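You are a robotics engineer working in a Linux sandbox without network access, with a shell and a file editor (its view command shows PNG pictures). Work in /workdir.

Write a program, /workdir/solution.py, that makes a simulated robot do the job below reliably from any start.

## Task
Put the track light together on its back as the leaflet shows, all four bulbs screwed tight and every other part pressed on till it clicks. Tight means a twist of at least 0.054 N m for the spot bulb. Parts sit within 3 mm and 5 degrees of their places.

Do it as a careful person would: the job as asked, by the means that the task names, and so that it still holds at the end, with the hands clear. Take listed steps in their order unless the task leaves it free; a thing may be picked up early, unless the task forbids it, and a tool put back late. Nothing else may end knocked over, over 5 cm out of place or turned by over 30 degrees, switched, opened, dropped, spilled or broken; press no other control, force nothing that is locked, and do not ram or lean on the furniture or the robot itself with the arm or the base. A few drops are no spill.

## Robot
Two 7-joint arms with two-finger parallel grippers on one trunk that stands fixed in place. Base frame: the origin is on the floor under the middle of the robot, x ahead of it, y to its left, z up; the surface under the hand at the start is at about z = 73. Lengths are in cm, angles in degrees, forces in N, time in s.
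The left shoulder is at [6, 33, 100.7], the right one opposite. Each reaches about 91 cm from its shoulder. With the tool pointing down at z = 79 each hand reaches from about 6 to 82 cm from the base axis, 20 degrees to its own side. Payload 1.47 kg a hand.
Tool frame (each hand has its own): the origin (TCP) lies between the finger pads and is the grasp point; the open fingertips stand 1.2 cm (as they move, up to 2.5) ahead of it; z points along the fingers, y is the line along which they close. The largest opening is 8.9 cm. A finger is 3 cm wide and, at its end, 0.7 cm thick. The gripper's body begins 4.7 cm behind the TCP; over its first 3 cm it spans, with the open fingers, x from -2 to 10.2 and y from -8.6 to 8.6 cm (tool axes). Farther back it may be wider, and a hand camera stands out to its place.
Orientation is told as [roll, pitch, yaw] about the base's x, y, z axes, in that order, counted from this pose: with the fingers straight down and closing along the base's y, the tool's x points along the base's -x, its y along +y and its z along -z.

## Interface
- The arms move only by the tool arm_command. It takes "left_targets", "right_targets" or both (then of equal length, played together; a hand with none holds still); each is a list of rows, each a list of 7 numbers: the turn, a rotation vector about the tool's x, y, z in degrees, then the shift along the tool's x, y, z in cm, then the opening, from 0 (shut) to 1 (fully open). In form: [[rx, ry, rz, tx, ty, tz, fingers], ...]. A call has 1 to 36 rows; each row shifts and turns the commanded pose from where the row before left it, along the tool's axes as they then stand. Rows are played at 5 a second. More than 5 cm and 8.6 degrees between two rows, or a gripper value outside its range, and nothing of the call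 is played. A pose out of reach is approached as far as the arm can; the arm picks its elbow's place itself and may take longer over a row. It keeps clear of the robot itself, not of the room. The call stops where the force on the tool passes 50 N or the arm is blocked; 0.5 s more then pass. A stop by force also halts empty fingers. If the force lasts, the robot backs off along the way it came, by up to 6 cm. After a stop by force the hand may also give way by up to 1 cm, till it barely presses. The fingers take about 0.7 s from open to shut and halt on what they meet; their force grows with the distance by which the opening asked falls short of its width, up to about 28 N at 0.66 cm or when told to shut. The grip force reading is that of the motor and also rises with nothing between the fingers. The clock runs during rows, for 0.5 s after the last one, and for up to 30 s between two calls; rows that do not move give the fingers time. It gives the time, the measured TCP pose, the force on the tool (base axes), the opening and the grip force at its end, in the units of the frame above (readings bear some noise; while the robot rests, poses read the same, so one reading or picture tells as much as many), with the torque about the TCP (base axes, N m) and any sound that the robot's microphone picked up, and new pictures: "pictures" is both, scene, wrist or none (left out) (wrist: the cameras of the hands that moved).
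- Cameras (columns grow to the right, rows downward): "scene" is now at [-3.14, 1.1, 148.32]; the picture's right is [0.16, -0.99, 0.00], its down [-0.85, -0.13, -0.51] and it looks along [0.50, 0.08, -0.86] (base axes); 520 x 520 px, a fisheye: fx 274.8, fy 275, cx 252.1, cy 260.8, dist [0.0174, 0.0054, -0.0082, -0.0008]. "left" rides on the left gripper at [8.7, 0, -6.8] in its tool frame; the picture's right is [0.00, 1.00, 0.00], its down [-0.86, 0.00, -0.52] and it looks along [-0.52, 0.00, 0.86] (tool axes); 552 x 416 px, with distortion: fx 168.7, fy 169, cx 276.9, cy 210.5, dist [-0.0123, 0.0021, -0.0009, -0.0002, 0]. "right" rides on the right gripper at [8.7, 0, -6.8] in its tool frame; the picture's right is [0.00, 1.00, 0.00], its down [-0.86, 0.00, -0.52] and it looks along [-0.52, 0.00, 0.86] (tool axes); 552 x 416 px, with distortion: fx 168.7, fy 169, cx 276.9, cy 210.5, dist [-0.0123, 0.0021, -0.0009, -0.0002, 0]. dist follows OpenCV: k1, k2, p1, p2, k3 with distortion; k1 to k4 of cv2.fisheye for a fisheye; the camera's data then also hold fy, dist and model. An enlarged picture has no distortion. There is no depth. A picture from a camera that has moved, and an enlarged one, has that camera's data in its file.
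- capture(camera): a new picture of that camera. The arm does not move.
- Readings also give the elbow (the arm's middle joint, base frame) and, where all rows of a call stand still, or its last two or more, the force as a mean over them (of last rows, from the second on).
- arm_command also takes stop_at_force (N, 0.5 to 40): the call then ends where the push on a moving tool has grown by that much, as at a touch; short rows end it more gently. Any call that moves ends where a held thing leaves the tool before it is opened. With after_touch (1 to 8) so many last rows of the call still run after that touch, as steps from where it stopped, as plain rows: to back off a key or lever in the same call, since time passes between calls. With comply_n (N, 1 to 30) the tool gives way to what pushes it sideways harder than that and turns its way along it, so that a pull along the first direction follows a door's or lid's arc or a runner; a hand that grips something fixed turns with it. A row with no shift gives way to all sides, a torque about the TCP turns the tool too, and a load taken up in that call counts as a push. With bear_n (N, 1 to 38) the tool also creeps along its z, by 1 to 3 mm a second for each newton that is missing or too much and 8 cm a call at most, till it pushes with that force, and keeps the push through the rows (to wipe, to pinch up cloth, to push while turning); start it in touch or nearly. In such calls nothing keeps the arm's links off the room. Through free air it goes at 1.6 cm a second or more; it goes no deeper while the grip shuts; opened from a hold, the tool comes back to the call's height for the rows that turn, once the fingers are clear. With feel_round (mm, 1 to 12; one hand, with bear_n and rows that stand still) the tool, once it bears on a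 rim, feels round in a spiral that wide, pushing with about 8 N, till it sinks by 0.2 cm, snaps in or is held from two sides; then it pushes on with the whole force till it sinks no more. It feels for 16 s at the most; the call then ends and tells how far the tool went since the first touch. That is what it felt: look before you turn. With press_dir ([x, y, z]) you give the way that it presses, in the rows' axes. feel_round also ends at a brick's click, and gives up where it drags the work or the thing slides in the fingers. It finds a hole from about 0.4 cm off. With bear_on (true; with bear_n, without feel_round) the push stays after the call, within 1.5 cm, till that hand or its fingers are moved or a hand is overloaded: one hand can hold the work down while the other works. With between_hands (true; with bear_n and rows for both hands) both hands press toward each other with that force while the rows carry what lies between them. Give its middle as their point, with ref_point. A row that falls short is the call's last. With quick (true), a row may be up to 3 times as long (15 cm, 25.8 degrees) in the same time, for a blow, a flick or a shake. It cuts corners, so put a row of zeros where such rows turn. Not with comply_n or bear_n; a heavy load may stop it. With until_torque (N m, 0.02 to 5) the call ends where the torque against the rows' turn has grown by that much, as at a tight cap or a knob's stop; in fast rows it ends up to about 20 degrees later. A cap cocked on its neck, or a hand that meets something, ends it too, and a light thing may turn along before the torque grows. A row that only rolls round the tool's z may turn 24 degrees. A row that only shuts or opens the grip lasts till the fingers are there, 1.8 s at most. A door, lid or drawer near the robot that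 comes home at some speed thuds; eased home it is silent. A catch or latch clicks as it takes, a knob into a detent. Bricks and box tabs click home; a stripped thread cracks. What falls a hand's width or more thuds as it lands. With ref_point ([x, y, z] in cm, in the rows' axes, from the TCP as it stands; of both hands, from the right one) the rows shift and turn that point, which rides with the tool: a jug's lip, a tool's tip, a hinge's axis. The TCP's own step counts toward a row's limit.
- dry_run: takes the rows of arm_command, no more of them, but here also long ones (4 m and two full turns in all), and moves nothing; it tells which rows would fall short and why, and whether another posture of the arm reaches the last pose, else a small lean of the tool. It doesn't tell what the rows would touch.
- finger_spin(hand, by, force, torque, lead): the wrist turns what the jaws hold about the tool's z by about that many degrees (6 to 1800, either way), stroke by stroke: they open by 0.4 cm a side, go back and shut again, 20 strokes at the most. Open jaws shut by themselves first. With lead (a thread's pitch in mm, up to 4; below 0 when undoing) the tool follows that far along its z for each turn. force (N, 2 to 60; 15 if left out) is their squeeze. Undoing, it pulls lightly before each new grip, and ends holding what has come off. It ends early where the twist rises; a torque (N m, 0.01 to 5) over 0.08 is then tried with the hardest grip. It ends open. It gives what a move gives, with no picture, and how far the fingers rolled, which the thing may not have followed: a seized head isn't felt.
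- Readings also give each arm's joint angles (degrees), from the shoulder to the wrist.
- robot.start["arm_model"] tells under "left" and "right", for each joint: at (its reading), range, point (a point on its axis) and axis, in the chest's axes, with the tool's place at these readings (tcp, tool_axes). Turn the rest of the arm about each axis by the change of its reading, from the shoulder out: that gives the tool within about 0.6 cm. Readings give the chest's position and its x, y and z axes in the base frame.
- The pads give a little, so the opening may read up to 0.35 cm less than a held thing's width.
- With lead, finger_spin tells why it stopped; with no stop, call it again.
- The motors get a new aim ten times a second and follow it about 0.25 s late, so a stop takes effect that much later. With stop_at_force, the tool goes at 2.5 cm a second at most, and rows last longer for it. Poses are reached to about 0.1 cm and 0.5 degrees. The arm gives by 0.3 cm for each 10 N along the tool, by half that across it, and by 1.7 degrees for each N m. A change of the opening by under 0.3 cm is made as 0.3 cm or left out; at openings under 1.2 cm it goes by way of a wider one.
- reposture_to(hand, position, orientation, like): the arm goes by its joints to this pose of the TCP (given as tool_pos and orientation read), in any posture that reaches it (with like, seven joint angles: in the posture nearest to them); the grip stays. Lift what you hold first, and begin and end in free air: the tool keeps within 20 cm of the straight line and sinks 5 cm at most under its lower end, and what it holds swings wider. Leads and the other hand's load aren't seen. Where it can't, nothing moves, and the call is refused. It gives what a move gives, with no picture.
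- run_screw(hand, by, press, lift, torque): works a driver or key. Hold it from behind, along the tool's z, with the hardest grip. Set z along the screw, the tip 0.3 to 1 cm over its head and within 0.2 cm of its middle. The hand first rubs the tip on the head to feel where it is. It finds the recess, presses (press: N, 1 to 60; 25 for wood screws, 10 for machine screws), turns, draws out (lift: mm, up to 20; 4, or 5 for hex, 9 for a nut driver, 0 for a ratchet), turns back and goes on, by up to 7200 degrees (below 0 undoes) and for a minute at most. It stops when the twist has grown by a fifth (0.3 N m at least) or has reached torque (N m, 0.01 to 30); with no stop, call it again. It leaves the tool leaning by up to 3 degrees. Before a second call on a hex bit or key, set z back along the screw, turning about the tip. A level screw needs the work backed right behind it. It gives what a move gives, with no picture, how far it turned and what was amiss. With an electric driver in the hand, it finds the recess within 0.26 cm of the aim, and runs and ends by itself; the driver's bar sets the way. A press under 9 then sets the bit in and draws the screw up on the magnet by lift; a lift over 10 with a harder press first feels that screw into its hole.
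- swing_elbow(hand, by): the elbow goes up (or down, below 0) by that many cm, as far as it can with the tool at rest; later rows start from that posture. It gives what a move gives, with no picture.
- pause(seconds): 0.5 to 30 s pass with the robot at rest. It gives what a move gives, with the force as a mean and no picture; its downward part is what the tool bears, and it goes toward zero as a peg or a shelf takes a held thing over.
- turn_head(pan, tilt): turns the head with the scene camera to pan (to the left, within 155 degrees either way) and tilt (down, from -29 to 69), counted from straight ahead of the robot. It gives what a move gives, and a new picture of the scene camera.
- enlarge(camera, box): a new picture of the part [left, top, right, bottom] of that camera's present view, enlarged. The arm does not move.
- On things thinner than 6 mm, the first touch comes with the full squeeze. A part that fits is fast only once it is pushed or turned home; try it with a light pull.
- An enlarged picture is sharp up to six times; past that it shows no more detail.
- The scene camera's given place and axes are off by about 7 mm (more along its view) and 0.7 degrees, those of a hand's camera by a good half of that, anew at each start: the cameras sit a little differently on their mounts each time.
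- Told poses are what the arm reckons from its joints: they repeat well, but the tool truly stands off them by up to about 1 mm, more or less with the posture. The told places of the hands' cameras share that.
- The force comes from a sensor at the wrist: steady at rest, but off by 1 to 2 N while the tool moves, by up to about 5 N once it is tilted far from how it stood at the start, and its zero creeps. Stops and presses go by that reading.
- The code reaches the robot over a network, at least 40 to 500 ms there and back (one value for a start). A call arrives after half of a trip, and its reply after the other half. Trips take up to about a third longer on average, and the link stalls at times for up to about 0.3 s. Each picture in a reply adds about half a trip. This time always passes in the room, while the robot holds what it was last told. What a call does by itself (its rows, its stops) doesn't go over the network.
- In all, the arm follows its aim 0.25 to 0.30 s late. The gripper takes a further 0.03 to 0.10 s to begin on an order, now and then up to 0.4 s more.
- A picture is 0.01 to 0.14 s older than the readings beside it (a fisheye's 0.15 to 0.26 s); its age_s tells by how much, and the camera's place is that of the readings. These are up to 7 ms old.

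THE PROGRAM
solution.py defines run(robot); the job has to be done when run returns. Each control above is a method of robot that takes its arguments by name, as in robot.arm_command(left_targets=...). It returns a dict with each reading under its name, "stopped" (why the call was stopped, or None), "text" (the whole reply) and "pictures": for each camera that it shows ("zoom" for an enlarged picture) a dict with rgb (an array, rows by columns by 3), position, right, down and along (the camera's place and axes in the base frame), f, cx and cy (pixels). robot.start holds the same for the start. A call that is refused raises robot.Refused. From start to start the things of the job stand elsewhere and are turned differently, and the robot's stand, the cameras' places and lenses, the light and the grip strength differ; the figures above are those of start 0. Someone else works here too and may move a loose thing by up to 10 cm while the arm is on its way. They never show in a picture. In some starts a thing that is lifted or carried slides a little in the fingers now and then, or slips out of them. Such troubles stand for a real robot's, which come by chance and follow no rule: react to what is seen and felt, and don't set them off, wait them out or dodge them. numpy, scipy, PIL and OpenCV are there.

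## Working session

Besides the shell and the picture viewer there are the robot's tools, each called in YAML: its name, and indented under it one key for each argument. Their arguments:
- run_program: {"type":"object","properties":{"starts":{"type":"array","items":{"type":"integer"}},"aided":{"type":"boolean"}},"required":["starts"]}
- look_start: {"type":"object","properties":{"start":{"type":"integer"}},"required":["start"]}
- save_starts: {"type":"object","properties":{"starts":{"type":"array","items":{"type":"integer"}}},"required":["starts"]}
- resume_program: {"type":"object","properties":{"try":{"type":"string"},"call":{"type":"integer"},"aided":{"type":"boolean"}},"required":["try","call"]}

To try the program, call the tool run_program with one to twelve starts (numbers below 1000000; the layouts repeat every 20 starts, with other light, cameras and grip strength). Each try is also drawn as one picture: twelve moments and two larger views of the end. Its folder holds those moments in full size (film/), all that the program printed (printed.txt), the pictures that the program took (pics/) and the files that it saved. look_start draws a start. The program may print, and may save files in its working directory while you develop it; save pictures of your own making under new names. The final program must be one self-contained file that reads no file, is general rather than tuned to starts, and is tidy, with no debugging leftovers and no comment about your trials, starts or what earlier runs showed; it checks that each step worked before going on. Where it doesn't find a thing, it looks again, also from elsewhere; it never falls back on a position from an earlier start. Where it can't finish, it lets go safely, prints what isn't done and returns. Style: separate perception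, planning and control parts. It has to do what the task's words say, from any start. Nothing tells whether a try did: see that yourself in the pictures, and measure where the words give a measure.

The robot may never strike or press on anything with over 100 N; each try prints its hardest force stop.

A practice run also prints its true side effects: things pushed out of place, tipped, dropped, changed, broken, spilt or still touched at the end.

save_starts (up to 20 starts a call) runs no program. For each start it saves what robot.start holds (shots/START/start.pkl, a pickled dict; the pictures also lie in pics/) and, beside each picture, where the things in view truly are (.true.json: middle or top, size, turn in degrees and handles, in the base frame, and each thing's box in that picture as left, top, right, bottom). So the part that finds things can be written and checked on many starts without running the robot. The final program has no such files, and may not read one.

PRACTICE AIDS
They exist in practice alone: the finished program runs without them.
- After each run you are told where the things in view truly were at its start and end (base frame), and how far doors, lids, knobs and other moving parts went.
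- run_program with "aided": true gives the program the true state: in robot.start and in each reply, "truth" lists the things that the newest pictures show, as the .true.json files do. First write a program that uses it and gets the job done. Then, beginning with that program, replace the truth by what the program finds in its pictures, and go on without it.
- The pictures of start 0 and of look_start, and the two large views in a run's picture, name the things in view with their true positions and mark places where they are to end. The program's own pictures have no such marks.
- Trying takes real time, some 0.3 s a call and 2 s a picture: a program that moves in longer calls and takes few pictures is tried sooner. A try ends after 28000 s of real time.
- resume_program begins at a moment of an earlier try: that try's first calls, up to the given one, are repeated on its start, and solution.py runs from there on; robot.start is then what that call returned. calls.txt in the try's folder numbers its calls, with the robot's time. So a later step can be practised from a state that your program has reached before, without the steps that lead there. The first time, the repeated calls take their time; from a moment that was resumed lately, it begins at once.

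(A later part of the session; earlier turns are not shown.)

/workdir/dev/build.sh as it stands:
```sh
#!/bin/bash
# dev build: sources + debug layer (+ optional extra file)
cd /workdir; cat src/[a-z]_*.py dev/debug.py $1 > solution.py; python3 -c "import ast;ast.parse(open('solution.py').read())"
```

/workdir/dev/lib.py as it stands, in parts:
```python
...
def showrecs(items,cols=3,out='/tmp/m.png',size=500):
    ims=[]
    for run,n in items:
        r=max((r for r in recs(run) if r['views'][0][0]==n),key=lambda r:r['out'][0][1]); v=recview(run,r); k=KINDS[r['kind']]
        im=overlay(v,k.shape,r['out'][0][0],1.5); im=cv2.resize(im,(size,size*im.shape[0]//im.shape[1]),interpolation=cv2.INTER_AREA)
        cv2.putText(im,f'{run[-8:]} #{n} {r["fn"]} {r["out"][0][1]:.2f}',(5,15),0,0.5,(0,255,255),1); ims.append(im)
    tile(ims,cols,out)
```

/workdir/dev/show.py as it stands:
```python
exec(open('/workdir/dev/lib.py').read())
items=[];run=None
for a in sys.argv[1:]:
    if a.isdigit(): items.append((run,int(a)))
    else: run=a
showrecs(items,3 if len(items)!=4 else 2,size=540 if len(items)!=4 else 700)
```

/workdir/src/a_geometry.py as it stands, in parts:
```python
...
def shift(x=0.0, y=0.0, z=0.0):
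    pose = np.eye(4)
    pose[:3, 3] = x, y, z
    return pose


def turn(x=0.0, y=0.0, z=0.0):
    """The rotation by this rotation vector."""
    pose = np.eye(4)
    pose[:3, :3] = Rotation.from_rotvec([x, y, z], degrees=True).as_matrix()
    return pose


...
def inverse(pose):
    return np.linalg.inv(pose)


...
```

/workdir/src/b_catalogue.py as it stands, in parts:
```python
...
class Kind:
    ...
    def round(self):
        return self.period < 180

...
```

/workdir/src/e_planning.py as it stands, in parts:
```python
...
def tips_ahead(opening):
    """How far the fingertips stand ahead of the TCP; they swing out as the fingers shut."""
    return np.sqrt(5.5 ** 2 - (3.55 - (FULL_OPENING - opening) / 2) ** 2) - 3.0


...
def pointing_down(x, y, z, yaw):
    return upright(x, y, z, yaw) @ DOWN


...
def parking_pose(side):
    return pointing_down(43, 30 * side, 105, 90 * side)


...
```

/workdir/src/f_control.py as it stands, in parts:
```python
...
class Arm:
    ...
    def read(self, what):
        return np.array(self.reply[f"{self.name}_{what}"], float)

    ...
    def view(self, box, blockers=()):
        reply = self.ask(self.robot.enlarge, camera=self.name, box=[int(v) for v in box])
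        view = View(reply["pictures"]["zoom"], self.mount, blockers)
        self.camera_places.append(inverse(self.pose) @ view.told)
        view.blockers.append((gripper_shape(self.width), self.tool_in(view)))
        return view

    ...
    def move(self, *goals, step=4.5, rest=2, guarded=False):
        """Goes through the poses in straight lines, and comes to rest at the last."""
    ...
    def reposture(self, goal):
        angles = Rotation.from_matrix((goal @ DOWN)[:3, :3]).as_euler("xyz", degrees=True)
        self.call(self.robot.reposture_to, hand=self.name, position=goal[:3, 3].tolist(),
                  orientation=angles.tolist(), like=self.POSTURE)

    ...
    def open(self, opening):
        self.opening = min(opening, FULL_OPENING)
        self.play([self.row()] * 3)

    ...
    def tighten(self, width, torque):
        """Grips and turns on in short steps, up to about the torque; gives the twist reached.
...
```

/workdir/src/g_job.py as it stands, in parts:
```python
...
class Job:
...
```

run_program:
  starts: [40,41,42,43,44,45,46,47,52,53,54,55]

```text
start 40: the program ran to its end; ended at 183 s after 104 calls; force stops 0; side effects: none; picture: runs/022_start40/film.png
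truly, at the start (base frame, cm): end stop middle [70.8, 39.2, 76.2], turned -90.0 degrees; track adapter middle [54.5, 25.7, 78.8], turned -90.0 degrees; track adapter middle [54.5, -13.3, 78.8], turned -90.0 degrees; track adapter middle [54.5, -22.3, 78.8], turned -90.0 degrees; end stop middle [70.8, -35.8, 76.2], turned -90.0 degrees; lamp holder middle [45.5, 16.9, 77.2], turned -90.0 degrees; lamp holder middle [45.5, -4.1, 77.2], turned -90.0 degrees; power connector middle [63.0, 39.2, 76.2], turned -90.0 degrees; lamp holder middle [45.5, -13.5, 77.2], turned -90.0 degrees; spot bulb middle [45.5, 35.2, 78.3], turned -90.0 degrees; connector cover middle [63.5, -36.6, 76.9], turned -90.0 degrees; spot bulb middle [45.5, -22.8, 78.3], turned -90.0 degrees; spot bulb middle [45.5, -31.8, 78.3], turned -90.0 degrees; lamp shade middle [54.5, 35.2, 77.7], turned -90.0 degrees; track adapter middle [54.5, 16.7, 78.8], turned -90.0 degrees; lamp shade middle [54.5, -3.8, 77.7], turned -90.0 degrees
truly, at the end (base frame, cm): end stop middle [70.1, 43.4, 76.1], turned -92.0 degrees; track adapter middle [54.5, 25.7, 78.8], turned -90.0 degrees; track adapter middle [54.5, -13.3, 78.8], turned -90.0 degrees; track adapter middle [54.5, -22.3, 78.8], turned -90.0 degrees; end stop middle [65.9, -27.0, 77.6], turned -90.0 degrees; lamp holder middle [45.5, 16.9, 77.2], turned -90.0 degrees; lamp holder middle [45.5, -4.1, 77.2], turned -90.0 degrees; power connector middle [63.0, 39.2, 76.2], turned -90.0 degrees; lamp holder middle [45.5, -13.5, 77.2], turned -90.0 degrees; spot bulb middle [45.5, 35.2, 78.3], turned -90.0 degrees; connector cover middle [63.5, -36.6, 76.9], turned -90.0 degrees; spot bulb middle [45.5, -22.8, 78.3], turned -90.0 degrees; spot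 bulb middle [45.5, -31.8, 78.3], turned -90.0 degrees; lamp shade middle [54.5, 35.2, 77.7], turned -90.0 degrees; track adapter middle [54.5, 16.7, 78.8], turned -90.0 degrees; lamp shade middle [54.5, -3.8, 77.7], turned -90.0 degrees
137 end stop: it isn't where it was
146 end stop: it isn't where it was
154 end stop: it isn't where it was
164 end stop: it isn't where it was
172 end stop: it isn't where it was
175 end stop: none is found within reach
175 Given up: none is found within reach
183 Not done: 1 x end stop, 1 x power connector, 1 x cover, 4 x adapter, 4 x holder, 4 x bulb, 4 x shade
cpu 23 []

start 41: the program ran to its end; ended at 1084 s after 544 calls; force stops 0; side effects: none; picture: runs/022_start41/film.png
truly, at the start (base frame, cm): end stop middle [70.8, 39.2, 76.2], turned -90.0 degrees; track adapter middle [54.5, 25.7, 78.8], turned -90.0 degrees; track adapter middle [54.5, -13.3, 78.8], turned -90.0 degrees; track adapter middle [54.5, -22.3, 78.8], turned -90.0 degrees; end stop middle [70.8, -35.8, 76.2], turned -90.0 degrees; lamp holder middle [45.5, 16.9, 77.2], turned -90.0 degrees; lamp holder middle [45.5, -4.1, 77.2], turned -90.0 degrees; power connector middle [63.0, 39.2, 76.2], turned -90.0 degrees; lamp holder middle [45.5, -13.5, 77.2], turned -90.0 degrees; spot bulb middle [45.5, 35.2, 78.3], turned -90.0 degrees; connector cover middle [63.5, -36.6, 76.9], turned -90.0 degrees; spot bulb middle [45.5, -22.8, 78.3], turned -90.0 degrees; spot bulb middle [45.5, -31.8, 78.3], turned -90.0 degrees; lamp shade middle [54.5, 35.2, 77.7], turned -90.0 degrees; track adapter middle [54.5, 16.7, 78.8], turned -90.0 degrees; lamp shade middle [54.5, -3.8, 77.7], turned -90.0 degrees
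truly, at the end (base frame, cm): end stop middle [66.0, 30.3, 77.6], turned -90.0 degrees; track adapter middle [66.0, 24.1, 80.2], turned -90.0 degrees; track adapter middle [66.0, -10.4, 80.2], turned -90.0 degrees; track adapter middle [66.0, -20.8, 80.2], turned -90.0 degrees; end stop middle [66.0, -27.1, 77.6], turned -90.0 degrees; lamp holder middle [66.0, 24.1, 85.2], turned -117.0 degrees; lamp holder middle [66.0, -10.4, 85.2], turned -103.0 degrees; power connector middle [66.0, 1.6, 77.6], turned -90.0 degrees; lamp holder middle [66.0, -20.8, 85.2], turned -99.0 degrees; spot bulb middle [66.0, 13.6, 88.4], turned -124.0 degrees; connector cover middle [66.0, 1.6, 77.7], turned -90.0 degrees; spot bulb middle [66.0, -20.8, 88.4], turned -97.0 degrees; spot bulb middle [66.0, -10.3, 88.4], turned -103.0 degrees; lamp shade middle [66.0, 24.2, 89.5], turned -90.0 degrees; track adapter middle [66.0, 13.6, 80.2], turned -90.0 degrees; lamp shade middle [66.0, -10.3, 89.5], turned -91.0 degrees
1084 The track light is put together.
cpu 37 []

start 42: the program ran to its end; ended at 1123 s after 550 calls; force stops 0; side effects: none; picture: runs/022_start42/film.png
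truly, at the start (base frame, cm): end stop middle [70.8, 39.2, 76.2], turned -90.0 degrees; track adapter middle [54.5, 25.7, 78.8], turned -90.0 degrees; track adapter middle [54.5, -13.3, 78.8], turned -90.0 degrees; track adapter middle [54.5, -22.3, 78.8], turned -90.0 degrees; end stop middle [70.8, -35.8, 76.2], turned -90.0 degrees; lamp holder middle [45.5, 16.9, 77.2], turned -90.0 degrees; lamp holder middle [45.5, -4.1, 77.2], turned -90.0 degrees; power connector middle [63.0, 39.2, 76.2], turned -90.0 degrees; lamp holder middle [45.5, -13.5, 77.2], turned -90.0 degrees; spot bulb middle [45.5, 35.2, 78.3], turned -90.0 degrees; connector cover middle [63.5, -36.6, 76.9], turned -90.0 degrees; spot bulb middle [45.5, -22.8, 78.3], turned -90.0 degrees; spot bulb middle [45.5, -31.8, 78.3], turned -90.0 degrees; lamp shade middle [54.5, 35.2, 77.7], turned -90.0 degrees; track adapter middle [54.5, 16.7, 78.8], turned -90.0 degrees; lamp shade middle [54.5, -3.8, 77.7], turned -90.0 degrees
truly, at the end (base frame, cm): end stop middle [65.9, 30.4, 77.6], turned -90.0 degrees; track adapter middle [65.9, 24.2, 80.2], turned -90.0 degrees; track adapter middle [66.0, -10.3, 80.2], turned -90.0 degrees; track adapter middle [66.0, -20.8, 80.2], turned -90.0 degrees; end stop middle [66.0, -27.0, 77.6], turned -90.0 degrees; lamp holder middle [65.9, 24.2, 85.2], turned -97.0 degrees; lamp holder middle [66.0, -10.3, 85.2], turned -109.0 degrees; power connector middle [65.9, 1.6, 77.6], turned -90.0 degrees; lamp holder middle [66.0, -20.8, 85.2], turned -97.0 degrees; spot bulb middle [65.9, 13.7, 88.4], turned -104.0 degrees; connector cover middle [65.9, 1.7, 77.7], turned -90.0 degrees; spot bulb middle [66.0, -20.8, 88.4], turned -96.0 degrees; spot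 bulb middle [66.0, -10.3, 88.4], turned -113.0 degrees; lamp shade middle [65.9, 24.2, 89.5], turned -90.0 degrees; track adapter middle [65.9, 13.7, 80.2], turned -90.0 degrees; lamp shade middle [66.0, -10.3, 89.5], turned -90.0 degrees
100 end stop: it slipped out of the fingers
1123 The track light is put together.
cpu 38 ['100: 5 (right hand): the held thing left the ']

start 43: the program ran to its end; ended at 1294 s after 536 calls; force stops 0; side effects: none; picture: runs/022_start43/film.png
truly, at the start (base frame, cm): end stop middle [70.8, 39.2, 76.2], turned -90.0 degrees; track adapter middle [54.5, 25.7, 78.8], turned -90.0 degrees; track adapter middle [54.5, -13.3, 78.8], turned -90.0 degrees; track adapter middle [54.5, -22.3, 78.8], turned -90.0 degrees; end stop middle [70.8, -35.8, 76.2], turned -90.0 degrees; lamp holder middle [45.5, 16.9, 77.2], turned -90.0 degrees; lamp holder middle [45.5, -4.1, 77.2], turned -90.0 degrees; power connector middle [63.0, 39.2, 76.2], turned -90.0 degrees; lamp holder middle [45.5, -13.5, 77.2], turned -90.0 degrees; spot bulb middle [45.5, 35.2, 78.3], turned -90.0 degrees; connector cover middle [63.5, -36.6, 76.9], turned -90.0 degrees; spot bulb middle [45.5, -22.8, 78.3], turned -90.0 degrees; spot bulb middle [45.5, -31.8, 78.3], turned -90.0 degrees; lamp shade middle [54.5, 35.2, 77.7], turned -90.0 degrees; track adapter middle [54.5, 16.7, 78.8], turned -90.0 degrees; lamp shade middle [54.5, -3.8, 77.7], turned -90.0 degrees
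truly, at the end (base frame, cm): end stop middle [65.9, 30.4, 77.6], turned -90.0 degrees; track adapter middle [66.0, 24.2, 80.2], turned -90.0 degrees; track adapter middle [66.1, -10.3, 80.2], turned -90.0 degrees; track adapter middle [66.1, -20.8, 80.2], turned -90.0 degrees; end stop middle [66.1, -27.0, 77.6], turned -90.0 degrees; lamp holder middle [66.0, 24.2, 85.2], turned -103.0 degrees; lamp holder middle [66.1, -10.3, 85.2], turned -114.0 degrees; power connector middle [66.0, 1.7, 77.6], turned -90.0 degrees; lamp holder middle [66.1, -20.8, 85.2], turned -106.0 degrees; spot bulb middle [66.0, 13.7, 88.4], turned -100.0 degrees; connector cover middle [66.0, 1.7, 77.7], turned -90.0 degrees; spot bulb middle [66.1, -20.8, 88.4], turned -98.0 degrees; spot bulb middle [66.1, -10.3, 88.4], turned -113.0 degrees; lamp shade middle [65.9, 24.2, 89.5], turned -90.0 degrees; track adapter middle [66.0, 13.7, 80.2], turned -89.0 degrees; lamp shade middle [66.1, -10.3, 89.5], turned -90.0 degrees
1294 The track light is put together.
cpu 39 []

start 44: the program ran to its end; ended at 1256 s after 541 calls; force stops 0; side effects: none; picture: runs/022_start44/film.png
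truly, at the start (base frame, cm): end stop middle [70.8, 39.2, 76.2], turned -90.0 degrees; track adapter middle [54.5, 25.7, 78.8], turned -90.0 degrees; track adapter middle [54.5, -13.3, 78.8], turned -90.0 degrees; track adapter middle [54.5, -22.3, 78.8], turned -90.0 degrees; end stop middle [70.8, -35.8, 76.2], turned -90.0 degrees; lamp holder middle [45.5, 16.9, 77.2], turned -90.0 degrees; lamp holder middle [45.5, -4.1, 77.2], turned -90.0 degrees; power connector middle [63.0, 39.2, 76.2], turned -90.0 degrees; lamp holder middle [45.5, -13.5, 77.2], turned -90.0 degrees; spot bulb middle [45.5, 35.2, 78.3], turned -90.0 degrees; connector cover middle [63.5, -36.6, 76.9], turned -90.0 degrees; spot bulb middle [45.5, -22.8, 78.3], turned -90.0 degrees; spot bulb middle [45.5, -31.8, 78.3], turned -90.0 degrees; lamp shade middle [54.5, 35.2, 77.7], turned -90.0 degrees; track adapter middle [54.5, 16.7, 78.8], turned -90.0 degrees; lamp shade middle [54.5, -3.8, 77.7], turned -90.0 degrees
truly, at the end (base frame, cm): end stop middle [65.9, 30.5, 77.6], turned -90.0 degrees; track adapter middle [65.9, 24.3, 80.2], turned -90.0 degrees; track adapter middle [66.0, -10.2, 80.2], turned -90.0 degrees; track adapter middle [66.0, -20.7, 80.2], turned -90.0 degrees; end stop middle [66.0, -26.9, 77.6], turned -90.0 degrees; lamp holder middle [66.0, 24.3, 85.2], turned -113.0 degrees; lamp holder middle [66.0, -10.2, 85.2], turned -96.0 degrees; power connector middle [66.0, 1.7, 77.6], turned -90.0 degrees; lamp holder middle [66.0, -20.7, 85.2], turned -99.0 degrees; spot bulb middle [66.0, 13.8, 88.4], turned -102.0 degrees; connector cover middle [66.0, 1.8, 77.7], turned -90.0 degrees; spot bulb middle [66.0, -20.7, 88.4], turned -99.0 degrees; spot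 bulb middle [66.0, -10.2, 88.4], turned -97.0 degrees; lamp shade middle [66.0, 24.3, 89.5], turned -90.0 degrees; track adapter middle [66.0, 13.8, 80.2], turned -90.0 degrees; lamp shade middle [66.0, -10.2, 89.5], turned -90.0 degrees
1256 The track light is put together.
cpu 38 []

start 45: the program ran to its end; ended at 1114 s after 537 calls; force stops 0; side effects: none; picture: runs/022_start45/film.png
truly, at the start (base frame, cm): end stop middle [70.8, 39.2, 76.2], turned -90.0 degrees; track adapter middle [54.5, 25.7, 78.8], turned -90.0 degrees; track adapter middle [54.5, -13.3, 78.8], turned -90.0 degrees; track adapter middle [54.5, -22.3, 78.8], turned -90.0 degrees; end stop middle [70.8, -35.8, 76.2], turned -90.0 degrees; lamp holder middle [45.5, 16.9, 77.2], turned -90.0 degrees; lamp holder middle [45.5, -4.1, 77.2], turned -90.0 degrees; power connector middle [63.0, 39.2, 76.2], turned -90.0 degrees; lamp holder middle [45.5, -13.5, 77.2], turned -90.0 degrees; spot bulb middle [45.5, 35.2, 78.3], turned -90.0 degrees; connector cover middle [63.5, -36.6, 76.9], turned -90.0 degrees; spot bulb middle [45.5, -22.8, 78.3], turned -90.0 degrees; spot bulb middle [45.5, -31.8, 78.3], turned -90.0 degrees; lamp shade middle [54.5, 35.2, 77.7], turned -90.0 degrees; track adapter middle [54.5, 16.7, 78.8], turned -90.0 degrees; lamp shade middle [54.5, -3.8, 77.7], turned -90.0 degrees
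truly, at the end (base frame, cm): end stop middle [65.9, 30.4, 77.6], turned -90.0 degrees; track adapter middle [65.9, 24.2, 80.2], turned -90.0 degrees; track adapter middle [66.0, -10.3, 80.2], turned -90.0 degrees; track adapter middle [66.0, -20.8, 80.2], turned -90.0 degrees; end stop middle [66.0, -27.0, 77.6], turned -90.0 degrees; lamp holder middle [65.9, 24.2, 85.2], turned -96.0 degrees; lamp holder middle [66.0, -10.3, 85.2], turned -106.0 degrees; power connector middle [66.0, 1.6, 77.6], turned -90.0 degrees; lamp holder middle [66.0, -20.8, 85.2], turned -100.0 degrees; spot bulb middle [66.0, 13.7, 88.4], turned -104.0 degrees; connector cover middle [66.0, 1.7, 77.7], turned -90.0 degrees; spot bulb middle [66.0, -20.8, 88.4], turned -101.0 degrees; spot bulb middle [66.0, -10.3, 88.4], turned -103.0 degrees; lamp shade middle [65.9, 24.2, 89.5], turned -90.0 degrees; track adapter middle [66.0, 13.7, 80.2], turned -90.0 degrees; lamp shade middle [66.0, -10.3, 89.5], turned -90.0 degrees
1114 The track light is put together.
cpu 38 []

start 46: the program ran to its end; ended at 1143 s after 554 calls; force stops 0; side effects: none; picture: runs/022_start46/film.png
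truly, at the start (base frame, cm): end stop middle [70.8, 39.2, 76.2], turned -90.0 degrees; track adapter middle [54.5, 25.7, 78.8], turned -90.0 degrees; track adapter middle [54.5, -13.3, 78.8], turned -90.0 degrees; track adapter middle [54.5, -22.3, 78.8], turned -90.0 degrees; end stop middle [70.8, -35.8, 76.2], turned -90.0 degrees; lamp holder middle [45.5, 16.9, 77.2], turned -90.0 degrees; lamp holder middle [45.5, -4.1, 77.2], turned -90.0 degrees; power connector middle [63.0, 39.2, 76.2], turned -90.0 degrees; lamp holder middle [45.5, -13.5, 77.2], turned -90.0 degrees; spot bulb middle [45.5, 35.2, 78.3], turned -90.0 degrees; connector cover middle [63.5, -36.6, 76.9], turned -90.0 degrees; spot bulb middle [45.5, -22.8, 78.3], turned -90.0 degrees; spot bulb middle [45.5, -31.8, 78.3], turned -90.0 degrees; lamp shade middle [54.5, 35.2, 77.7], turned -90.0 degrees; track adapter middle [54.5, 16.7, 78.8], turned -90.0 degrees; lamp shade middle [54.5, -3.8, 77.7], turned -90.0 degrees
truly, at the end (base frame, cm): end stop middle [65.9, 30.5, 77.6], turned -90.0 degrees; track adapter middle [65.9, 24.3, 80.2], turned -90.0 degrees; track adapter middle [66.0, -10.2, 80.2], turned -90.0 degrees; track adapter middle [66.0, -20.7, 80.2], turned -90.0 degrees; end stop middle [66.1, -26.9, 77.6], turned -90.0 degrees; lamp holder middle [65.9, 24.3, 85.2], turned -117.0 degrees; lamp holder middle [66.0, -10.2, 85.2], turned -96.0 degrees; power connector middle [66.0, 1.7, 77.6], turned -90.0 degrees; lamp holder middle [66.1, -20.7, 85.2], turned -105.0 degrees; spot bulb middle [66.0, 13.8, 88.4], turned -123.0 degrees; connector cover middle [66.0, 1.8, 77.7], turned -90.0 degrees; spot bulb middle [66.1, -20.7, 88.4], turned -105.0 degrees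; spot bulb middle [66.0, -10.2, 88.4], turned -96.0 degrees; lamp shade middle [65.9, 24.3, 89.5], turned -90.0 degrees; track adapter middle [66.0, 13.8, 80.2], turned -90.0 degrees; lamp shade middle [66.0, -10.2, 89.5], turned -90.0 degrees
138 end stop: it isn't where it was
1143 The track light is put together.
cpu 41 []

start 47: the program ran to its end; ended at 1147 s after 543 calls; force stops 0; side effects: none; picture: runs/022_start47/film.png
truly, at the start (base frame, cm): end stop middle [70.8, 39.2, 76.2], turned -90.0 degrees; track adapter middle [54.5, 25.7, 78.8], turned -90.0 degrees; track adapter middle [54.5, -13.3, 78.8], turned -90.0 degrees; track adapter middle [54.5, -22.3, 78.8], turned -90.0 degrees; end stop middle [70.8, -35.8, 76.2], turned -90.0 degrees; lamp holder middle [45.5, 16.9, 77.2], turned -90.0 degrees; lamp holder middle [45.5, -4.1, 77.2], turned -90.0 degrees; power connector middle [63.0, 39.2, 76.2], turned -90.0 degrees; lamp holder middle [45.5, -13.5, 77.2], turned -90.0 degrees; spot bulb middle [45.5, 35.2, 78.3], turned -90.0 degrees; connector cover middle [63.5, -36.6, 76.9], turned -90.0 degrees; spot bulb middle [45.5, -22.8, 78.3], turned -90.0 degrees; spot bulb middle [45.5, -31.8, 78.3], turned -90.0 degrees; lamp shade middle [54.5, 35.2, 77.7], turned -90.0 degrees; track adapter middle [54.5, 16.7, 78.8], turned -90.0 degrees; lamp shade middle [54.5, -3.8, 77.7], turned -90.0 degrees
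truly, at the end (base frame, cm): end stop middle [65.9, 30.4, 77.6], turned -90.0 degrees; track adapter middle [65.9, 24.2, 80.2], turned -90.0 degrees; track adapter middle [66.0, -10.3, 80.2], turned -90.0 degrees; track adapter middle [66.0, -20.8, 80.2], turned -90.0 degrees; end stop middle [66.0, -27.0, 77.6], turned -90.0 degrees; lamp holder middle [65.9, 24.2, 85.2], turned -97.0 degrees; lamp holder middle [66.0, -10.3, 85.2], turned -106.0 degrees; power connector middle [65.9, 1.7, 77.6], turned -90.0 degrees; lamp holder middle [66.0, -20.8, 85.2], turned -96.0 degrees; spot bulb middle [66.0, 13.7, 88.4], turned -105.0 degrees; connector cover middle [65.9, 1.7, 77.7], turned -90.0 degrees; spot bulb middle [66.0, -20.8, 88.4], turned -96.0 degrees; spot bulb middle [66.0, -10.3, 88.4], turned -96.0 degrees; lamp shade middle [65.9, 24.2, 89.5], turned -90.0 degrees; track adapter middle [65.9, 13.7, 80.2], turned -90.0 degrees; lamp shade middle [66.0, -10.3, 89.5], turned -90.0 degrees
399 holder: it slipped out of the fingers
1147 The track light is put together.
cpu 39 ['399: 6 (left hand): the held thing left the t']

start 52: the program ran to its end; ended at 1109 s after 535 calls; force stops 0; side effects: none; picture: runs/022_start52/film.png
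truly, at the start (base frame, cm): end stop middle [70.8, 39.2, 76.2], turned -90.0 degrees; track adapter middle [54.5, 25.7, 78.8], turned -90.0 degrees; track adapter middle [54.5, -13.3, 78.8], turned -90.0 degrees; track adapter middle [54.5, -22.3, 78.8], turned -90.0 degrees; end stop middle [70.8, -35.8, 76.2], turned -90.0 degrees; lamp holder middle [45.5, 16.9, 77.2], turned -90.0 degrees; lamp holder middle [45.5, -4.1, 77.2], turned -90.0 degrees; power connector middle [63.0, 39.2, 76.2], turned -90.0 degrees; lamp holder middle [45.5, -13.5, 77.2], turned -90.0 degrees; spot bulb middle [45.5, 35.2, 78.3], turned -90.0 degrees; connector cover middle [63.5, -36.6, 76.9], turned -90.0 degrees; spot bulb middle [45.5, -22.8, 78.3], turned -90.0 degrees; spot bulb middle [45.5, -31.8, 78.3], turned -90.0 degrees; lamp shade middle [54.5, 35.2, 77.7], turned -90.0 degrees; track adapter middle [54.5, 16.7, 78.8], turned -90.0 degrees; lamp shade middle [54.5, -3.8, 77.7], turned -90.0 degrees
truly, at the end (base frame, cm): end stop middle [66.0, 30.4, 77.6], turned -90.0 degrees; track adapter middle [66.0, 24.2, 80.2], turned -90.0 degrees; track adapter middle [66.1, -10.3, 80.2], turned -90.0 degrees; track adapter middle [66.1, -20.8, 80.2], turned -90.0 degrees; end stop middle [66.1, -27.0, 77.6], turned -90.0 degrees; lamp holder middle [66.0, 24.2, 85.2], turned -107.0 degrees; lamp holder middle [66.1, -10.3, 85.2], turned -136.0 degrees; power connector middle [66.1, 1.6, 77.6], turned -90.0 degrees; lamp holder middle [66.1, -20.8, 85.2], turned -96.0 degrees; spot bulb middle [66.1, 13.7, 88.4], turned -96.0 degrees; connector cover middle [66.1, 1.7, 77.7], turned -90.0 degrees; spot bulb middle [66.1, -20.8, 88.4], turned -96.0 degrees; spot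 bulb middle [66.1, -10.3, 88.4], turned -103.0 degrees; lamp shade middle [66.0, 24.2, 89.5], turned -90.0 degrees; track adapter middle [66.0, 13.7, 80.2], turned -90.0 degrees; lamp shade middle [66.2, -10.3, 89.5], turned -91.0 degrees
1109 The track light is put together.
cpu 37 []

start 53: the program ran to its end; ended at 1292 s after 545 calls; force stops 0; side effects: none; picture: runs/022_start53/film.png
truly, at the start (base frame, cm): end stop middle [70.8, 39.2, 76.2], turned -90.0 degrees; track adapter middle [54.5, 25.7, 78.8], turned -90.0 degrees; track adapter middle [54.5, -13.3, 78.8], turned -90.0 degrees; track adapter middle [54.5, -22.3, 78.8], turned -90.0 degrees; end stop middle [70.8, -35.8, 76.2], turned -90.0 degrees; lamp holder middle [45.5, 16.9, 77.2], turned -90.0 degrees; lamp holder middle [45.5, -4.1, 77.2], turned -90.0 degrees; power connector middle [63.0, 39.2, 76.2], turned -90.0 degrees; lamp holder middle [45.5, -13.5, 77.2], turned -90.0 degrees; spot bulb middle [45.5, 35.2, 78.3], turned -90.0 degrees; connector cover middle [63.5, -36.6, 76.9], turned -90.0 degrees; spot bulb middle [45.5, -22.8, 78.3], turned -90.0 degrees; spot bulb middle [45.5, -31.8, 78.3], turned -90.0 degrees; lamp shade middle [54.5, 35.2, 77.7], turned -90.0 degrees; track adapter middle [54.5, 16.7, 78.8], turned -90.0 degrees; lamp shade middle [54.5, -3.8, 77.7], turned -90.0 degrees
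truly, at the end (base frame, cm): end stop middle [65.9, 30.4, 77.6], turned -90.0 degrees; track adapter middle [65.9, 24.2, 80.2], turned -90.0 degrees; track adapter middle [66.0, -10.3, 80.2], turned -90.0 degrees; track adapter middle [66.0, -20.8, 80.2], turned -90.0 degrees; end stop middle [66.0, -27.0, 77.6], turned -90.0 degrees; lamp holder middle [65.9, 24.2, 85.2], turned -105.0 degrees; lamp holder middle [66.0, -10.3, 85.2], turned -97.0 degrees; power connector middle [66.0, 1.7, 77.6], turned -90.0 degrees; lamp holder middle [66.0, -20.8, 85.2], turned -94.0 degrees; spot bulb middle [66.0, 13.7, 88.4], turned -114.0 degrees; connector cover middle [66.0, 1.7, 77.7], turned -90.0 degrees; spot bulb middle [66.0, -20.8, 88.4], turned -94.0 degrees; spot bulb middle [66.1, -10.3, 88.4], turned -97.0 degrees; lamp shade middle [65.9, 24.2, 89.5], turned -90.0 degrees; track adapter middle [65.9, 13.7, 80.2], turned -90.0 degrees; lamp shade middle [66.1, -10.3, 89.5], turned -91.0 degrees
114 end stop: it isn't where it was
125 end stop: it isn't where it was
1292 The track light is put together.
cpu 44 []

start 54: the program ran to its end; ended at 1127 s after 542 calls; force stops 0; side effects: none; picture: runs/022_start54/film.png
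truly, at the start (base frame, cm): end stop middle [70.8, 39.2, 76.2], turned -90.0 degrees; track adapter middle [54.5, 25.7, 78.8], turned -90.0 degrees; track adapter middle [54.5, -13.3, 78.8], turned -90.0 degrees; track adapter middle [54.5, -22.3, 78.8], turned -90.0 degrees; end stop middle [70.8, -35.8, 76.2], turned -90.0 degrees; lamp holder middle [45.5, 16.9, 77.2], turned -90.0 degrees; lamp holder middle [45.5, -4.1, 77.2], turned -90.0 degrees; power connector middle [63.0, 39.2, 76.2], turned -90.0 degrees; lamp holder middle [45.5, -13.5, 77.2], turned -90.0 degrees; spot bulb middle [45.5, 35.2, 78.3], turned -90.0 degrees; connector cover middle [63.5, -36.6, 76.9], turned -90.0 degrees; spot bulb middle [45.5, -22.8, 78.3], turned -90.0 degrees; spot bulb middle [45.5, -31.8, 78.3], turned -90.0 degrees; lamp shade middle [54.5, 35.2, 77.7], turned -90.0 degrees; track adapter middle [54.5, 16.7, 78.8], turned -90.0 degrees; lamp shade middle [54.5, -3.8, 77.7], turned -90.0 degrees
truly, at the end (base frame, cm): end stop middle [65.9, 30.4, 77.6], turned -90.0 degrees; track adapter middle [65.9, 24.2, 80.2], turned -89.0 degrees; track adapter middle [66.1, -10.3, 80.2], turned -90.0 degrees; track adapter middle [66.1, -20.8, 80.2], turned -90.0 degrees; end stop middle [66.1, -27.0, 77.6], turned -90.0 degrees; lamp holder middle [65.9, 24.2, 85.2], turned -104.0 degrees; lamp holder middle [66.1, -10.3, 85.2], turned -97.0 degrees; power connector middle [66.0, 1.7, 77.6], turned -90.0 degrees; lamp holder middle [66.1, -20.8, 85.2], turned -125.0 degrees; spot bulb middle [66.0, 13.7, 88.4], turned -105.0 degrees; connector cover middle [66.0, 1.7, 77.7], turned -90.0 degrees; spot bulb middle [66.1, -20.8, 88.4], turned -125.0 degrees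; spot bulb middle [66.1, -10.3, 88.4], turned -97.0 degrees; lamp shade middle [66.0, 24.2, 89.5], turned -90.0 degrees; track adapter middle [66.0, 13.7, 80.2], turned -89.0 degrees; lamp shade middle [66.1, -10.3, 89.5], turned -90.0 degrees
1127 The track light is put together.
cpu 39 []

start 55: the program ran to its end; ended at 1167 s after 533 calls; force stops 0; side effects: none; picture: runs/022_start55/film.png
truly, at the start (base frame, cm): end stop middle [70.8, 39.2, 76.2], turned -90.0 degrees; track adapter middle [54.5, 25.7, 78.8], turned -90.0 degrees; track adapter middle [54.5, -13.3, 78.8], turned -90.0 degrees; track adapter middle [54.5, -22.3, 78.8], turned -90.0 degrees; end stop middle [70.8, -35.8, 76.2], turned -90.0 degrees; lamp holder middle [45.5, 16.9, 77.2], turned -90.0 degrees; lamp holder middle [45.5, -4.1, 77.2], turned -90.0 degrees; power connector middle [63.0, 39.2, 76.2], turned -90.0 degrees; lamp holder middle [45.5, -13.5, 77.2], turned -90.0 degrees; spot bulb middle [45.5, 35.2, 78.3], turned -90.0 degrees; connector cover middle [63.5, -36.6, 76.9], turned -90.0 degrees; spot bulb middle [45.5, -22.8, 78.3], turned -90.0 degrees; spot bulb middle [45.5, -31.8, 78.3], turned -90.0 degrees; lamp shade middle [54.5, 35.2, 77.7], turned -90.0 degrees; track adapter middle [54.5, 16.7, 78.8], turned -90.0 degrees; lamp shade middle [54.5, -3.8, 77.7], turned -90.0 degrees
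truly, at the end (base frame, cm): end stop middle [65.9, 30.4, 77.6], turned -90.0 degrees; track adapter middle [65.9, 24.2, 80.2], turned -90.0 degrees; track adapter middle [66.0, -10.3, 80.2], turned -90.0 degrees; track adapter middle [66.0, -20.8, 80.2], turned -90.0 degrees; end stop middle [66.1, -27.0, 77.6], turned -90.0 degrees; lamp holder middle [65.9, 24.2, 85.2], turned -101.0 degrees; lamp holder middle [66.0, -10.3, 85.2], turned -103.0 degrees; power connector middle [66.0, 1.7, 77.6], turned -90.0 degrees; lamp holder middle [66.1, -20.8, 85.2], turned -103.0 degrees; spot bulb middle [65.9, 13.7, 88.4], turned -96.0 degrees; connector cover middle [66.0, 1.7, 77.7], turned -90.0 degrees; spot bulb middle [66.1, -20.8, 88.4], turned -103.0 degrees; spot bulb middle [66.1, -10.3, 88.4], turned -103.0 degrees; lamp shade middle [65.9, 24.2, 89.5], turned -90.0 degrees; track adapter middle [65.9, 13.7, 80.2], turned -89.0 degrees; lamp shade middle [66.1, -10.3, 89.5], turned -91.0 degrees
1167 The track light is put together.
cpu 38 []
```

```bash
cd /workdir && cp solution.py dev/solution_022.py && cp -r src dev/bak/src_022; grep -v "   \. " runs/022_start40/log.txt | sed -n '/=====/,$p' | cut -c1-330 | tail -24; grep -h "tighten" runs/022*/log.txt | awk '{print $NF}' | xargs
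```

```text
 149.2 #87 ===== install end stop<70.82 43.44 74.74 y89.3 t-0.0,-0.0> 28.70
 154.3 #90    find_upright end stop -> (<71.63 41.70 74.74 y-179.8 t0.0,0.0> m=0.38)
 154.3 #90    refine_standing end stop -> <71.64 40.55 74.72 y-179.7 t0.0,0.0> m=0.46 chg [0.01 -1.15 -0.01]
 154.3 #90 PRINT end stop: it isn't where it was
 154.3 #90 >>> recover
 154.3 #90 >>> search end stop
 157.6 #92    find_upright end stop -> (<62.93 38.36 74.82 y90.5 t-0.0,0.0> m=0.58 <65.66 30.50 74.73 y-179.3 t-0.0,-0.0> m=0.58 <62.90 40.63 74.84 y90.6 t-0.0,-0.0> m=0.54 <52.11 62.26 74.77 y29.2 t-0.0,-0.0> m=0.44 <70.82 43.45 74.75 y88.1 t-0.0,-0.0> m=0.36)
 157.6 #92 ===== install end stop<52.11 62.26 74.77 y29.2 t-0.0,-0.0> 28.70
 163.6 #95    find_upright end stop -> (<51.17 59.91 74.78 y93.1 t0.0,-0.0> m=0.36)
 163.6 #95    refine_standing end stop -> <52.06 60.01 74.78 y94.9 t0.0,0.0> m=0.41 chg [0.90 0.11 0.00]
 163.6 #95 PRINT end stop: it isn't where it was
 163.6 #95 >>> recover
 163.6 #95 >>> search end stop
 167.5 #97    find_upright end stop -> (<42.71 81.88 74.77 y13.7 t0.0,0.0> m=0.56 <70.07 62.60 74.79 y89.5 t0.0,-0.0> m=0.43 <36.65 49.33 74.78 y90.6 t-0.0,-0.0> m=0.34 <60.96 81.75 74.81 y180.0 t0.0,0.0> m=0.33 <59.33 79.38 74.74 y62.6 t-0.0,0.0> m=0.32)
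 167.5 #97 ===== install end stop<42.71 81.88 74.77 y13.7 t0.0,0.0> 28.70
 171.9 #100    find_upright end stop -> (<44.72 79.80 74.79 y0.2 t0.0,-0.0> m=0.29)
 171.9 #100 PRINT end stop: it isn't where it was
 171.9 #100 >>> recover
 171.9 #100 >>> search end stop
 175.3 #102    find_upright end stop -> (<52.99 99.74 74.81 y155.2 t0.0,0.0> m=0.68 <34.20 99.31 74.78 y13.3 t0.0,0.0> m=0.45 <45.01 68.08 74.78 y177.0 t-0.0,0.0> m=0.36 <34.24 76.69 74.81 y10.1 t-0.0,-0.0> m=0.35 <36.58 99.85 74.77 y20.2 t0.0,-0.0> m=0.32)
 175.3 #102 PRINT end stop: none is found within reach
 175.3 #102 >>> recover
 175.3 #102 PRINT Given up: none is found within reach
 183.1 #104 PRINT Not done: 1 x end stop, 1 x power connector, 1 x cover, 4 x adapter, 4 x holder, 4 x bulb, 4 x shade
0.09 0.08 0.08 0.08 0.08 0.09 0.09 0.08 0.08 0.08 0.09 0.09 0.08 0.09 0.08 0.09 0.08 0.08 0.08 0.08 0.09 0.09 0.08 0.09 0.09 0.09 0.08 0.08 0.09 0.09 0.08 0.08 0.09 0.08 0.08 0.08 0.07 0.08 0.09 0.08 0.08 0.08 0.09 0.08
```

```bash
cd /workdir && grep -v "   \. " runs/022_start40/log.txt | sed -n '/=====/,$p' | cut -c1-330 | sed -n '9,20p'; for s in 46 53; do grep -v "   \. " runs/022_start$s/log.txt | grep -B3 -A5 "isn't where" | cut -c1-330; done; python3 dev/show.py 022_start40 80 82 85 87 90
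```

```text
 126.1 #75 < inspect end stop<65.91 -26.96 76.03 y89.8 t0.0,0.0> <65.97 -26.89 76.11 y90.1 t0.0,0.0> -> True [-0.06 -0.07 -0.08]
 126.1 #75 < press_home <65.97 -26.89 76.11 y90.1 t0.0,0.0> -> True
 131.0 #77 ===== install end stop<70.86 39.32 74.61 y89.9 t-0.0,-0.0> 28.70
 137.3 #80    find_upright end stop -> (<70.32 40.22 74.63 y-3.4 t0.0,0.0> m=0.29)
 137.3 #80 PRINT end stop: it isn't where it was
 137.3 #80 >>> recover
 137.3 #80 >>> search end stop
 140.4 #82    find_upright end stop -> (<65.63 30.86 74.78 y0.5 t-0.0,0.0> m=0.56 <65.63 28.22 74.78 y179.7 t-0.0,-0.0> m=0.54 <54.60 27.23 74.83 y91.0 t-0.0,0.0> m=0.48 <70.78 43.55 74.73 y90.0 t0.0,-0.0> m=0.48 <52.48 58.99 74.80 y15.8 t0.0,-0.0> m=0.47)
 140.4 #82 ===== install end stop<70.78 43.55 74.73 y90.0 t0.0,-0.0> 28.70
 146.5 #85    find_upright end stop -> (<70.01 42.14 74.74 y85.1 t-0.0,-0.0> m=0.34)
 146.5 #85 PRINT end stop: it isn't where it was
 146.5 #85 >>> recover
 127.6 #75 < press_home <65.92 -27.01 76.10 y89.7 t0.0,0.0> -> True
 131.3 #76 ===== install end stop<70.81 39.21 74.67 y89.6 t0.0,-0.0> 28.70
 137.5 #79    find_upright end stop -> (<71.59 39.55 74.67 y0.2 t0.0,-0.0> m=0.25)
 137.5 #79 PRINT end stop: it isn't where it was
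 137.5 #79 >>> recover
 137.5 #79 >>> search end stop
 140.7 #81    find_upright end stop -> (<65.55 30.80 74.75 y-0.0 t-0.0,0.0> m=0.57 <65.55 28.19 74.77 y0.1 t-0.0,-0.0> m=0.54 <62.82 38.30 74.84 y92.2 t0.0,-0.0> m=0.50 <54.55 27.23 74.82 y90.4 t-0.0,-0.0> m=0.48 <68.88 41.30 74.73 y84.7 t-0.0,0.0> m=0.45)
 140.7 #81 ===== install end stop<68.88 41.30 74.73 y84.7 t-0.0,0.0> 28.70
 146.6 #84    find_upright end stop -> (<68.74 41.52 74.71 y84.2 t-0.0,-0.0> m=0.60)
  96.5 #55 ===== install end stop<70.58 -35.64 74.80 y90.3 t0.0,-0.0> -28.70
 114.4 #58    find_upright end stop -> (<71.45 -35.22 74.82 y-0.1 t0.0,-0.0> m=0.39)
 114.4 #58    refine_standing end stop -> <71.10 -36.15 74.83 y-0.1 t0.0,0.0> m=0.46 chg [-0.35 -0.93 0.00]
 114.4 #58 PRINT end stop: it isn't where it was
 114.4 #58 >>> recover
 114.4 #58 >>> search end stop
 118.5 #60    find_upright end stop -> (<65.36 -28.33 74.73 y-0.4 t-0.0,-0.0> m=0.56 <54.38 -23.79 74.80 y90.1 t0.0,0.0> m=0.49 <65.38 -24.45 74.73 y179.8 t-0.0,0.0> m=0.48 <68.30 -39.89 74.78 y90.0 t-0.0,-0.0> m=0.42 <70.96 -35.76 74.70 y87.1 t0.0,0.0> m=0.39)
 118.5 #60 ===== install end stop<68.30 -39.89 74.78 y90.0 t-0.0,-0.0> -28.70
 125.1 #63    find_upright end stop -> (<67.90 -38.08 74.75 y179.9 t0.0,-0.0> m=0.31)
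 125.1 #63 PRINT end stop: it isn't where it was
 125.1 #63 >>> recover
 125.1 #63 >>> search end stop
 128.4 #65    find_upright end stop -> (<65.42 -26.61 74.70 y-0.2 t-0.0,-0.0> m=0.56 <70.46 -35.77 74.76 y90.9 t-0.0,0.0> m=0.51 <69.74 -59.43 74.74 y12.0 t0.0,0.0> m=0.49 <53.68 -59.21 74.77 y152.8 t-0.0,0.0> m=0.33 <53.92 -32.49 74.79 y39.3 t-0.0,-0.0> m=0.27)
 128.4 #65 ===== install end stop<70.46 -35.77 74.76 y90.9 t-0.0,0.0> -28.70
 134.8 #68    find_upright end stop -> (<70.70 -35.77 74.69 y89.9 t-0.0,-0.0> m=0.88)
```

View /tmp/m.png

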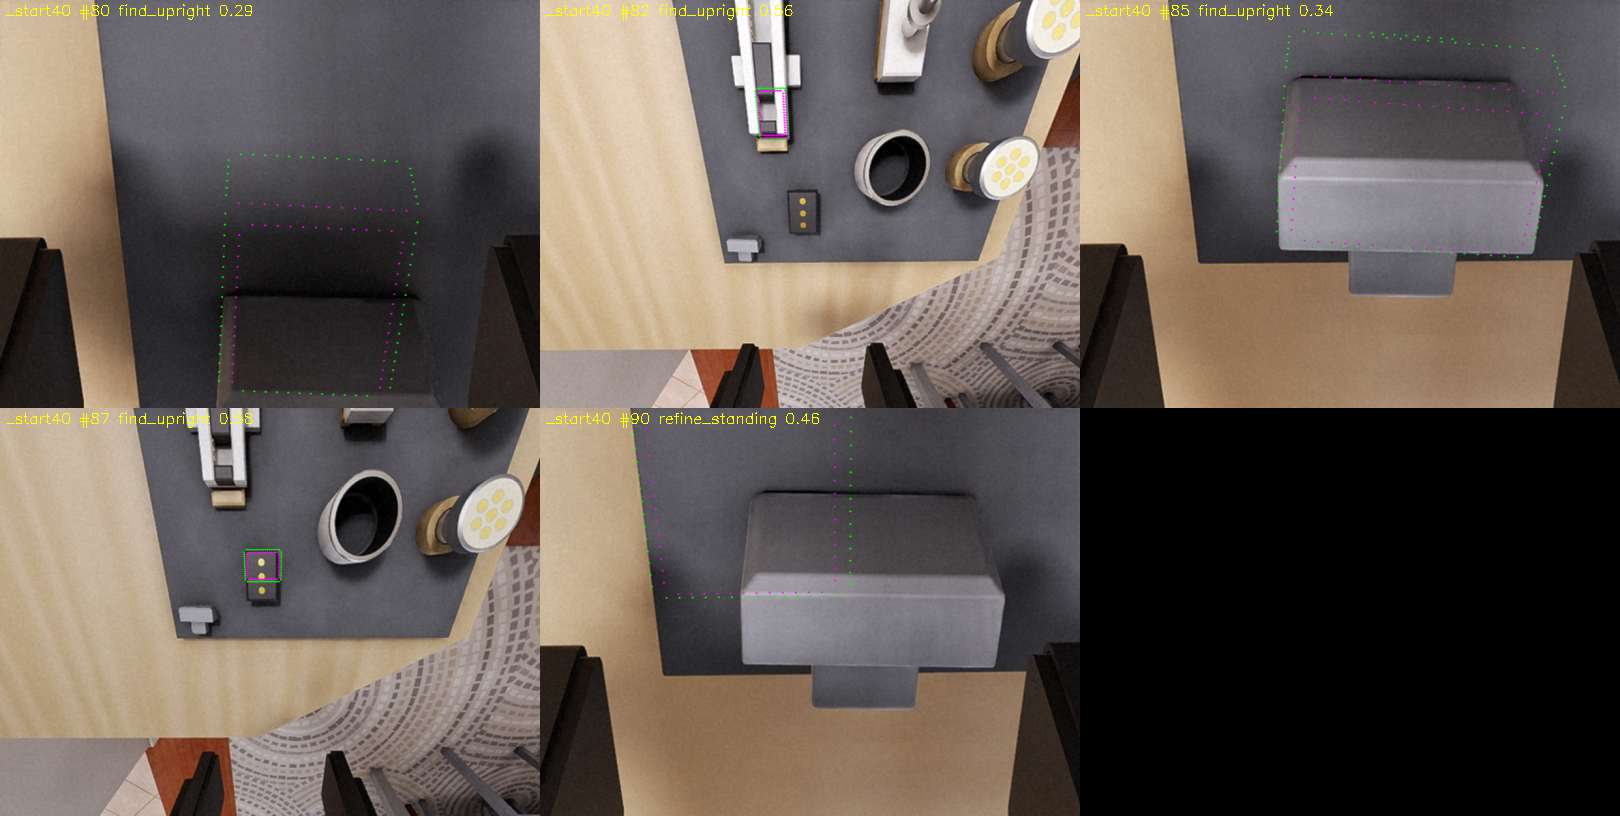

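```bash
cd /workdir && sed -i "s/showrecs(\[/showrecs([/" dev/show.py && cat dev/show.py && python3 - <<'E'
exec(open('/workdir/dev/lib.py').read())
showrecs([('022_start53',58),('022_start53',60),('022_start53',68),('022_start46',84)],cols=4,size=380)
E
```

```text
exec(open('/workdir/dev/lib.py').read())
items=[];run=None
for a in sys.argv[1:]:
    if a.isdigit(): items.append((run,int(a)))
    else: run=a
showrecs(items,3 if len(items)!=4 else 2,size=540 if len(items)!=4 else 700)
```

View /tmp/m.png

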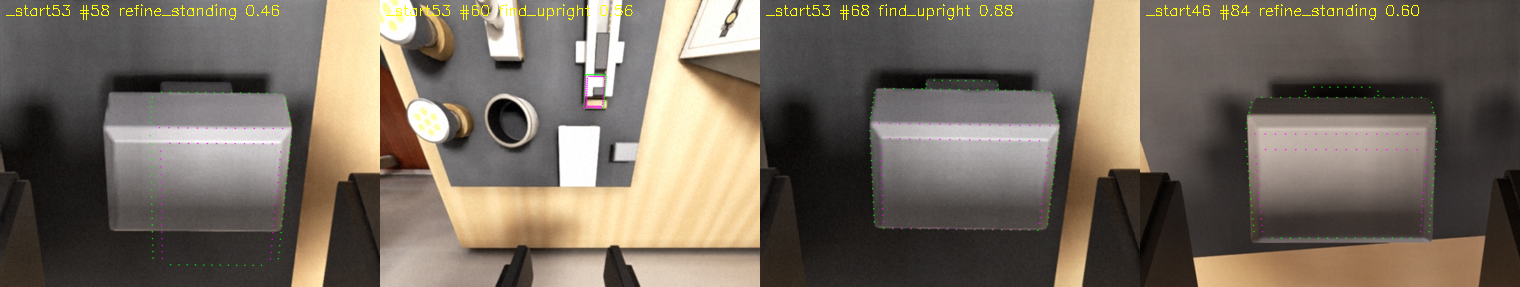

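```bash
cd /workdir
grep -h -B1 -A3 "isn't where" runs/019*/log.txt | grep -v "   \. " | cut -c1-120 | head; cat > /tmp/x.py <<'E'
def _run(robot):
    job = Job(robot); A, B = job.arms[1], job.arms[-1]
    def axes(x, y, z, at):
        p = np.eye(4); p[:3,:3] = np.c_[x,y,z]; p[:3,3] = at; return p
    X, Y, Z = np.eye(3)
    gB = axes(-X, Y, -Z, (0,0,1.6+tips_ahead(3.5)))
    cases = [('xside', axes(-Z, -Y, -X, (-0.6+tips_ahead(1.54),0,-0.3)), 90),
             ('yside', axes(-Z, X, -Y, (0,-0.6+tips_ahead(1.54),-0.3)), 90),
             ('down', axes(X, Y, Z, (0,0,1.2-tips_ahead(1.54))), 180)]
    for name, gA, tau in cases:
        for a in A, B: a.reposture(parking_pose(a.side))
        TA = shift(45,0,100) @ turn(x=-tau/2) @ pointing_down(0,0,0,-90 if tau==90 else 90)
        P = TA @ inverse(gA)
        TB = max((P @ turn(z=k) @ gB for k in (0,180)), key=lambda t: t[2,0] - 0.1*t[0,0])
        print(name, 'TA', TA[:3,:3].round(1).tolist(), 'TB', TB[:3,:3].round(1).tolist())
        try:
            A.opening, B.opening = 1.54, 5.0
            A.move(TA @ shift(z=-8)); A.move(TA); print('A', A.read('joint angles'), A.read('elbow'), (inverse(TA)@A.pose)[:3,3].round(2))
            B.move(TB @ shift(z=-8)); print('B', B.read('joint angles'), B.read('elbow'))
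            for d in (3, 1.5, 0.7, 0):
                B.move(TB @ shift(z=-d), guarded=True); print(d, (inverse(TB)@B.pose)[:3,3].round(2), B.read('force'), B.reply['text'].split('\n')[-1][:150])
            B.open(3.5); print((inverse(TB)@B.pose)[:3,3].round(2), B.read('force'))
            robot.capture(camera='scene'); B.view((0,0,551,415))
            B.move(TB @ shift(z=-8)); A.move(TA @ shift(z=-8))
            for a in A, B: a.move(parking_pose(a.side))
        except Trouble as t: print('trouble', t)
E
dev/build.sh /tmp/x.py
```

```text
 147.8 #69 above <71.39 -35.95 74.77 y0.1 t0.0,-0.0> m=0.38
 147.8 #69 PRINT end stop: it isn't where it was
 151.0 #71 found end stop <70.96 -35.76 74.70 y89.4 t-0.0,0.0> m=0.49
 151.0 #71 ===== end stop <70.96 -35.76 74.70 y89.4 t-0.0,0.0> -28.70 -1
--
 157.8 #74 above <71.38 -35.97 74.77 y-179.9 t0.0,-0.0> m=0.38
 157.8 #74 PRINT end stop: it isn't where it was
 160.6 #76 found end stop <71.24 -35.77 74.69 y89.2 t0.0,0.0> m=0.51
 160.6 #76 ===== end stop <71.24 -35.77 74.69 y89.2 t0.0,0.0> -28.70 -1
--
```

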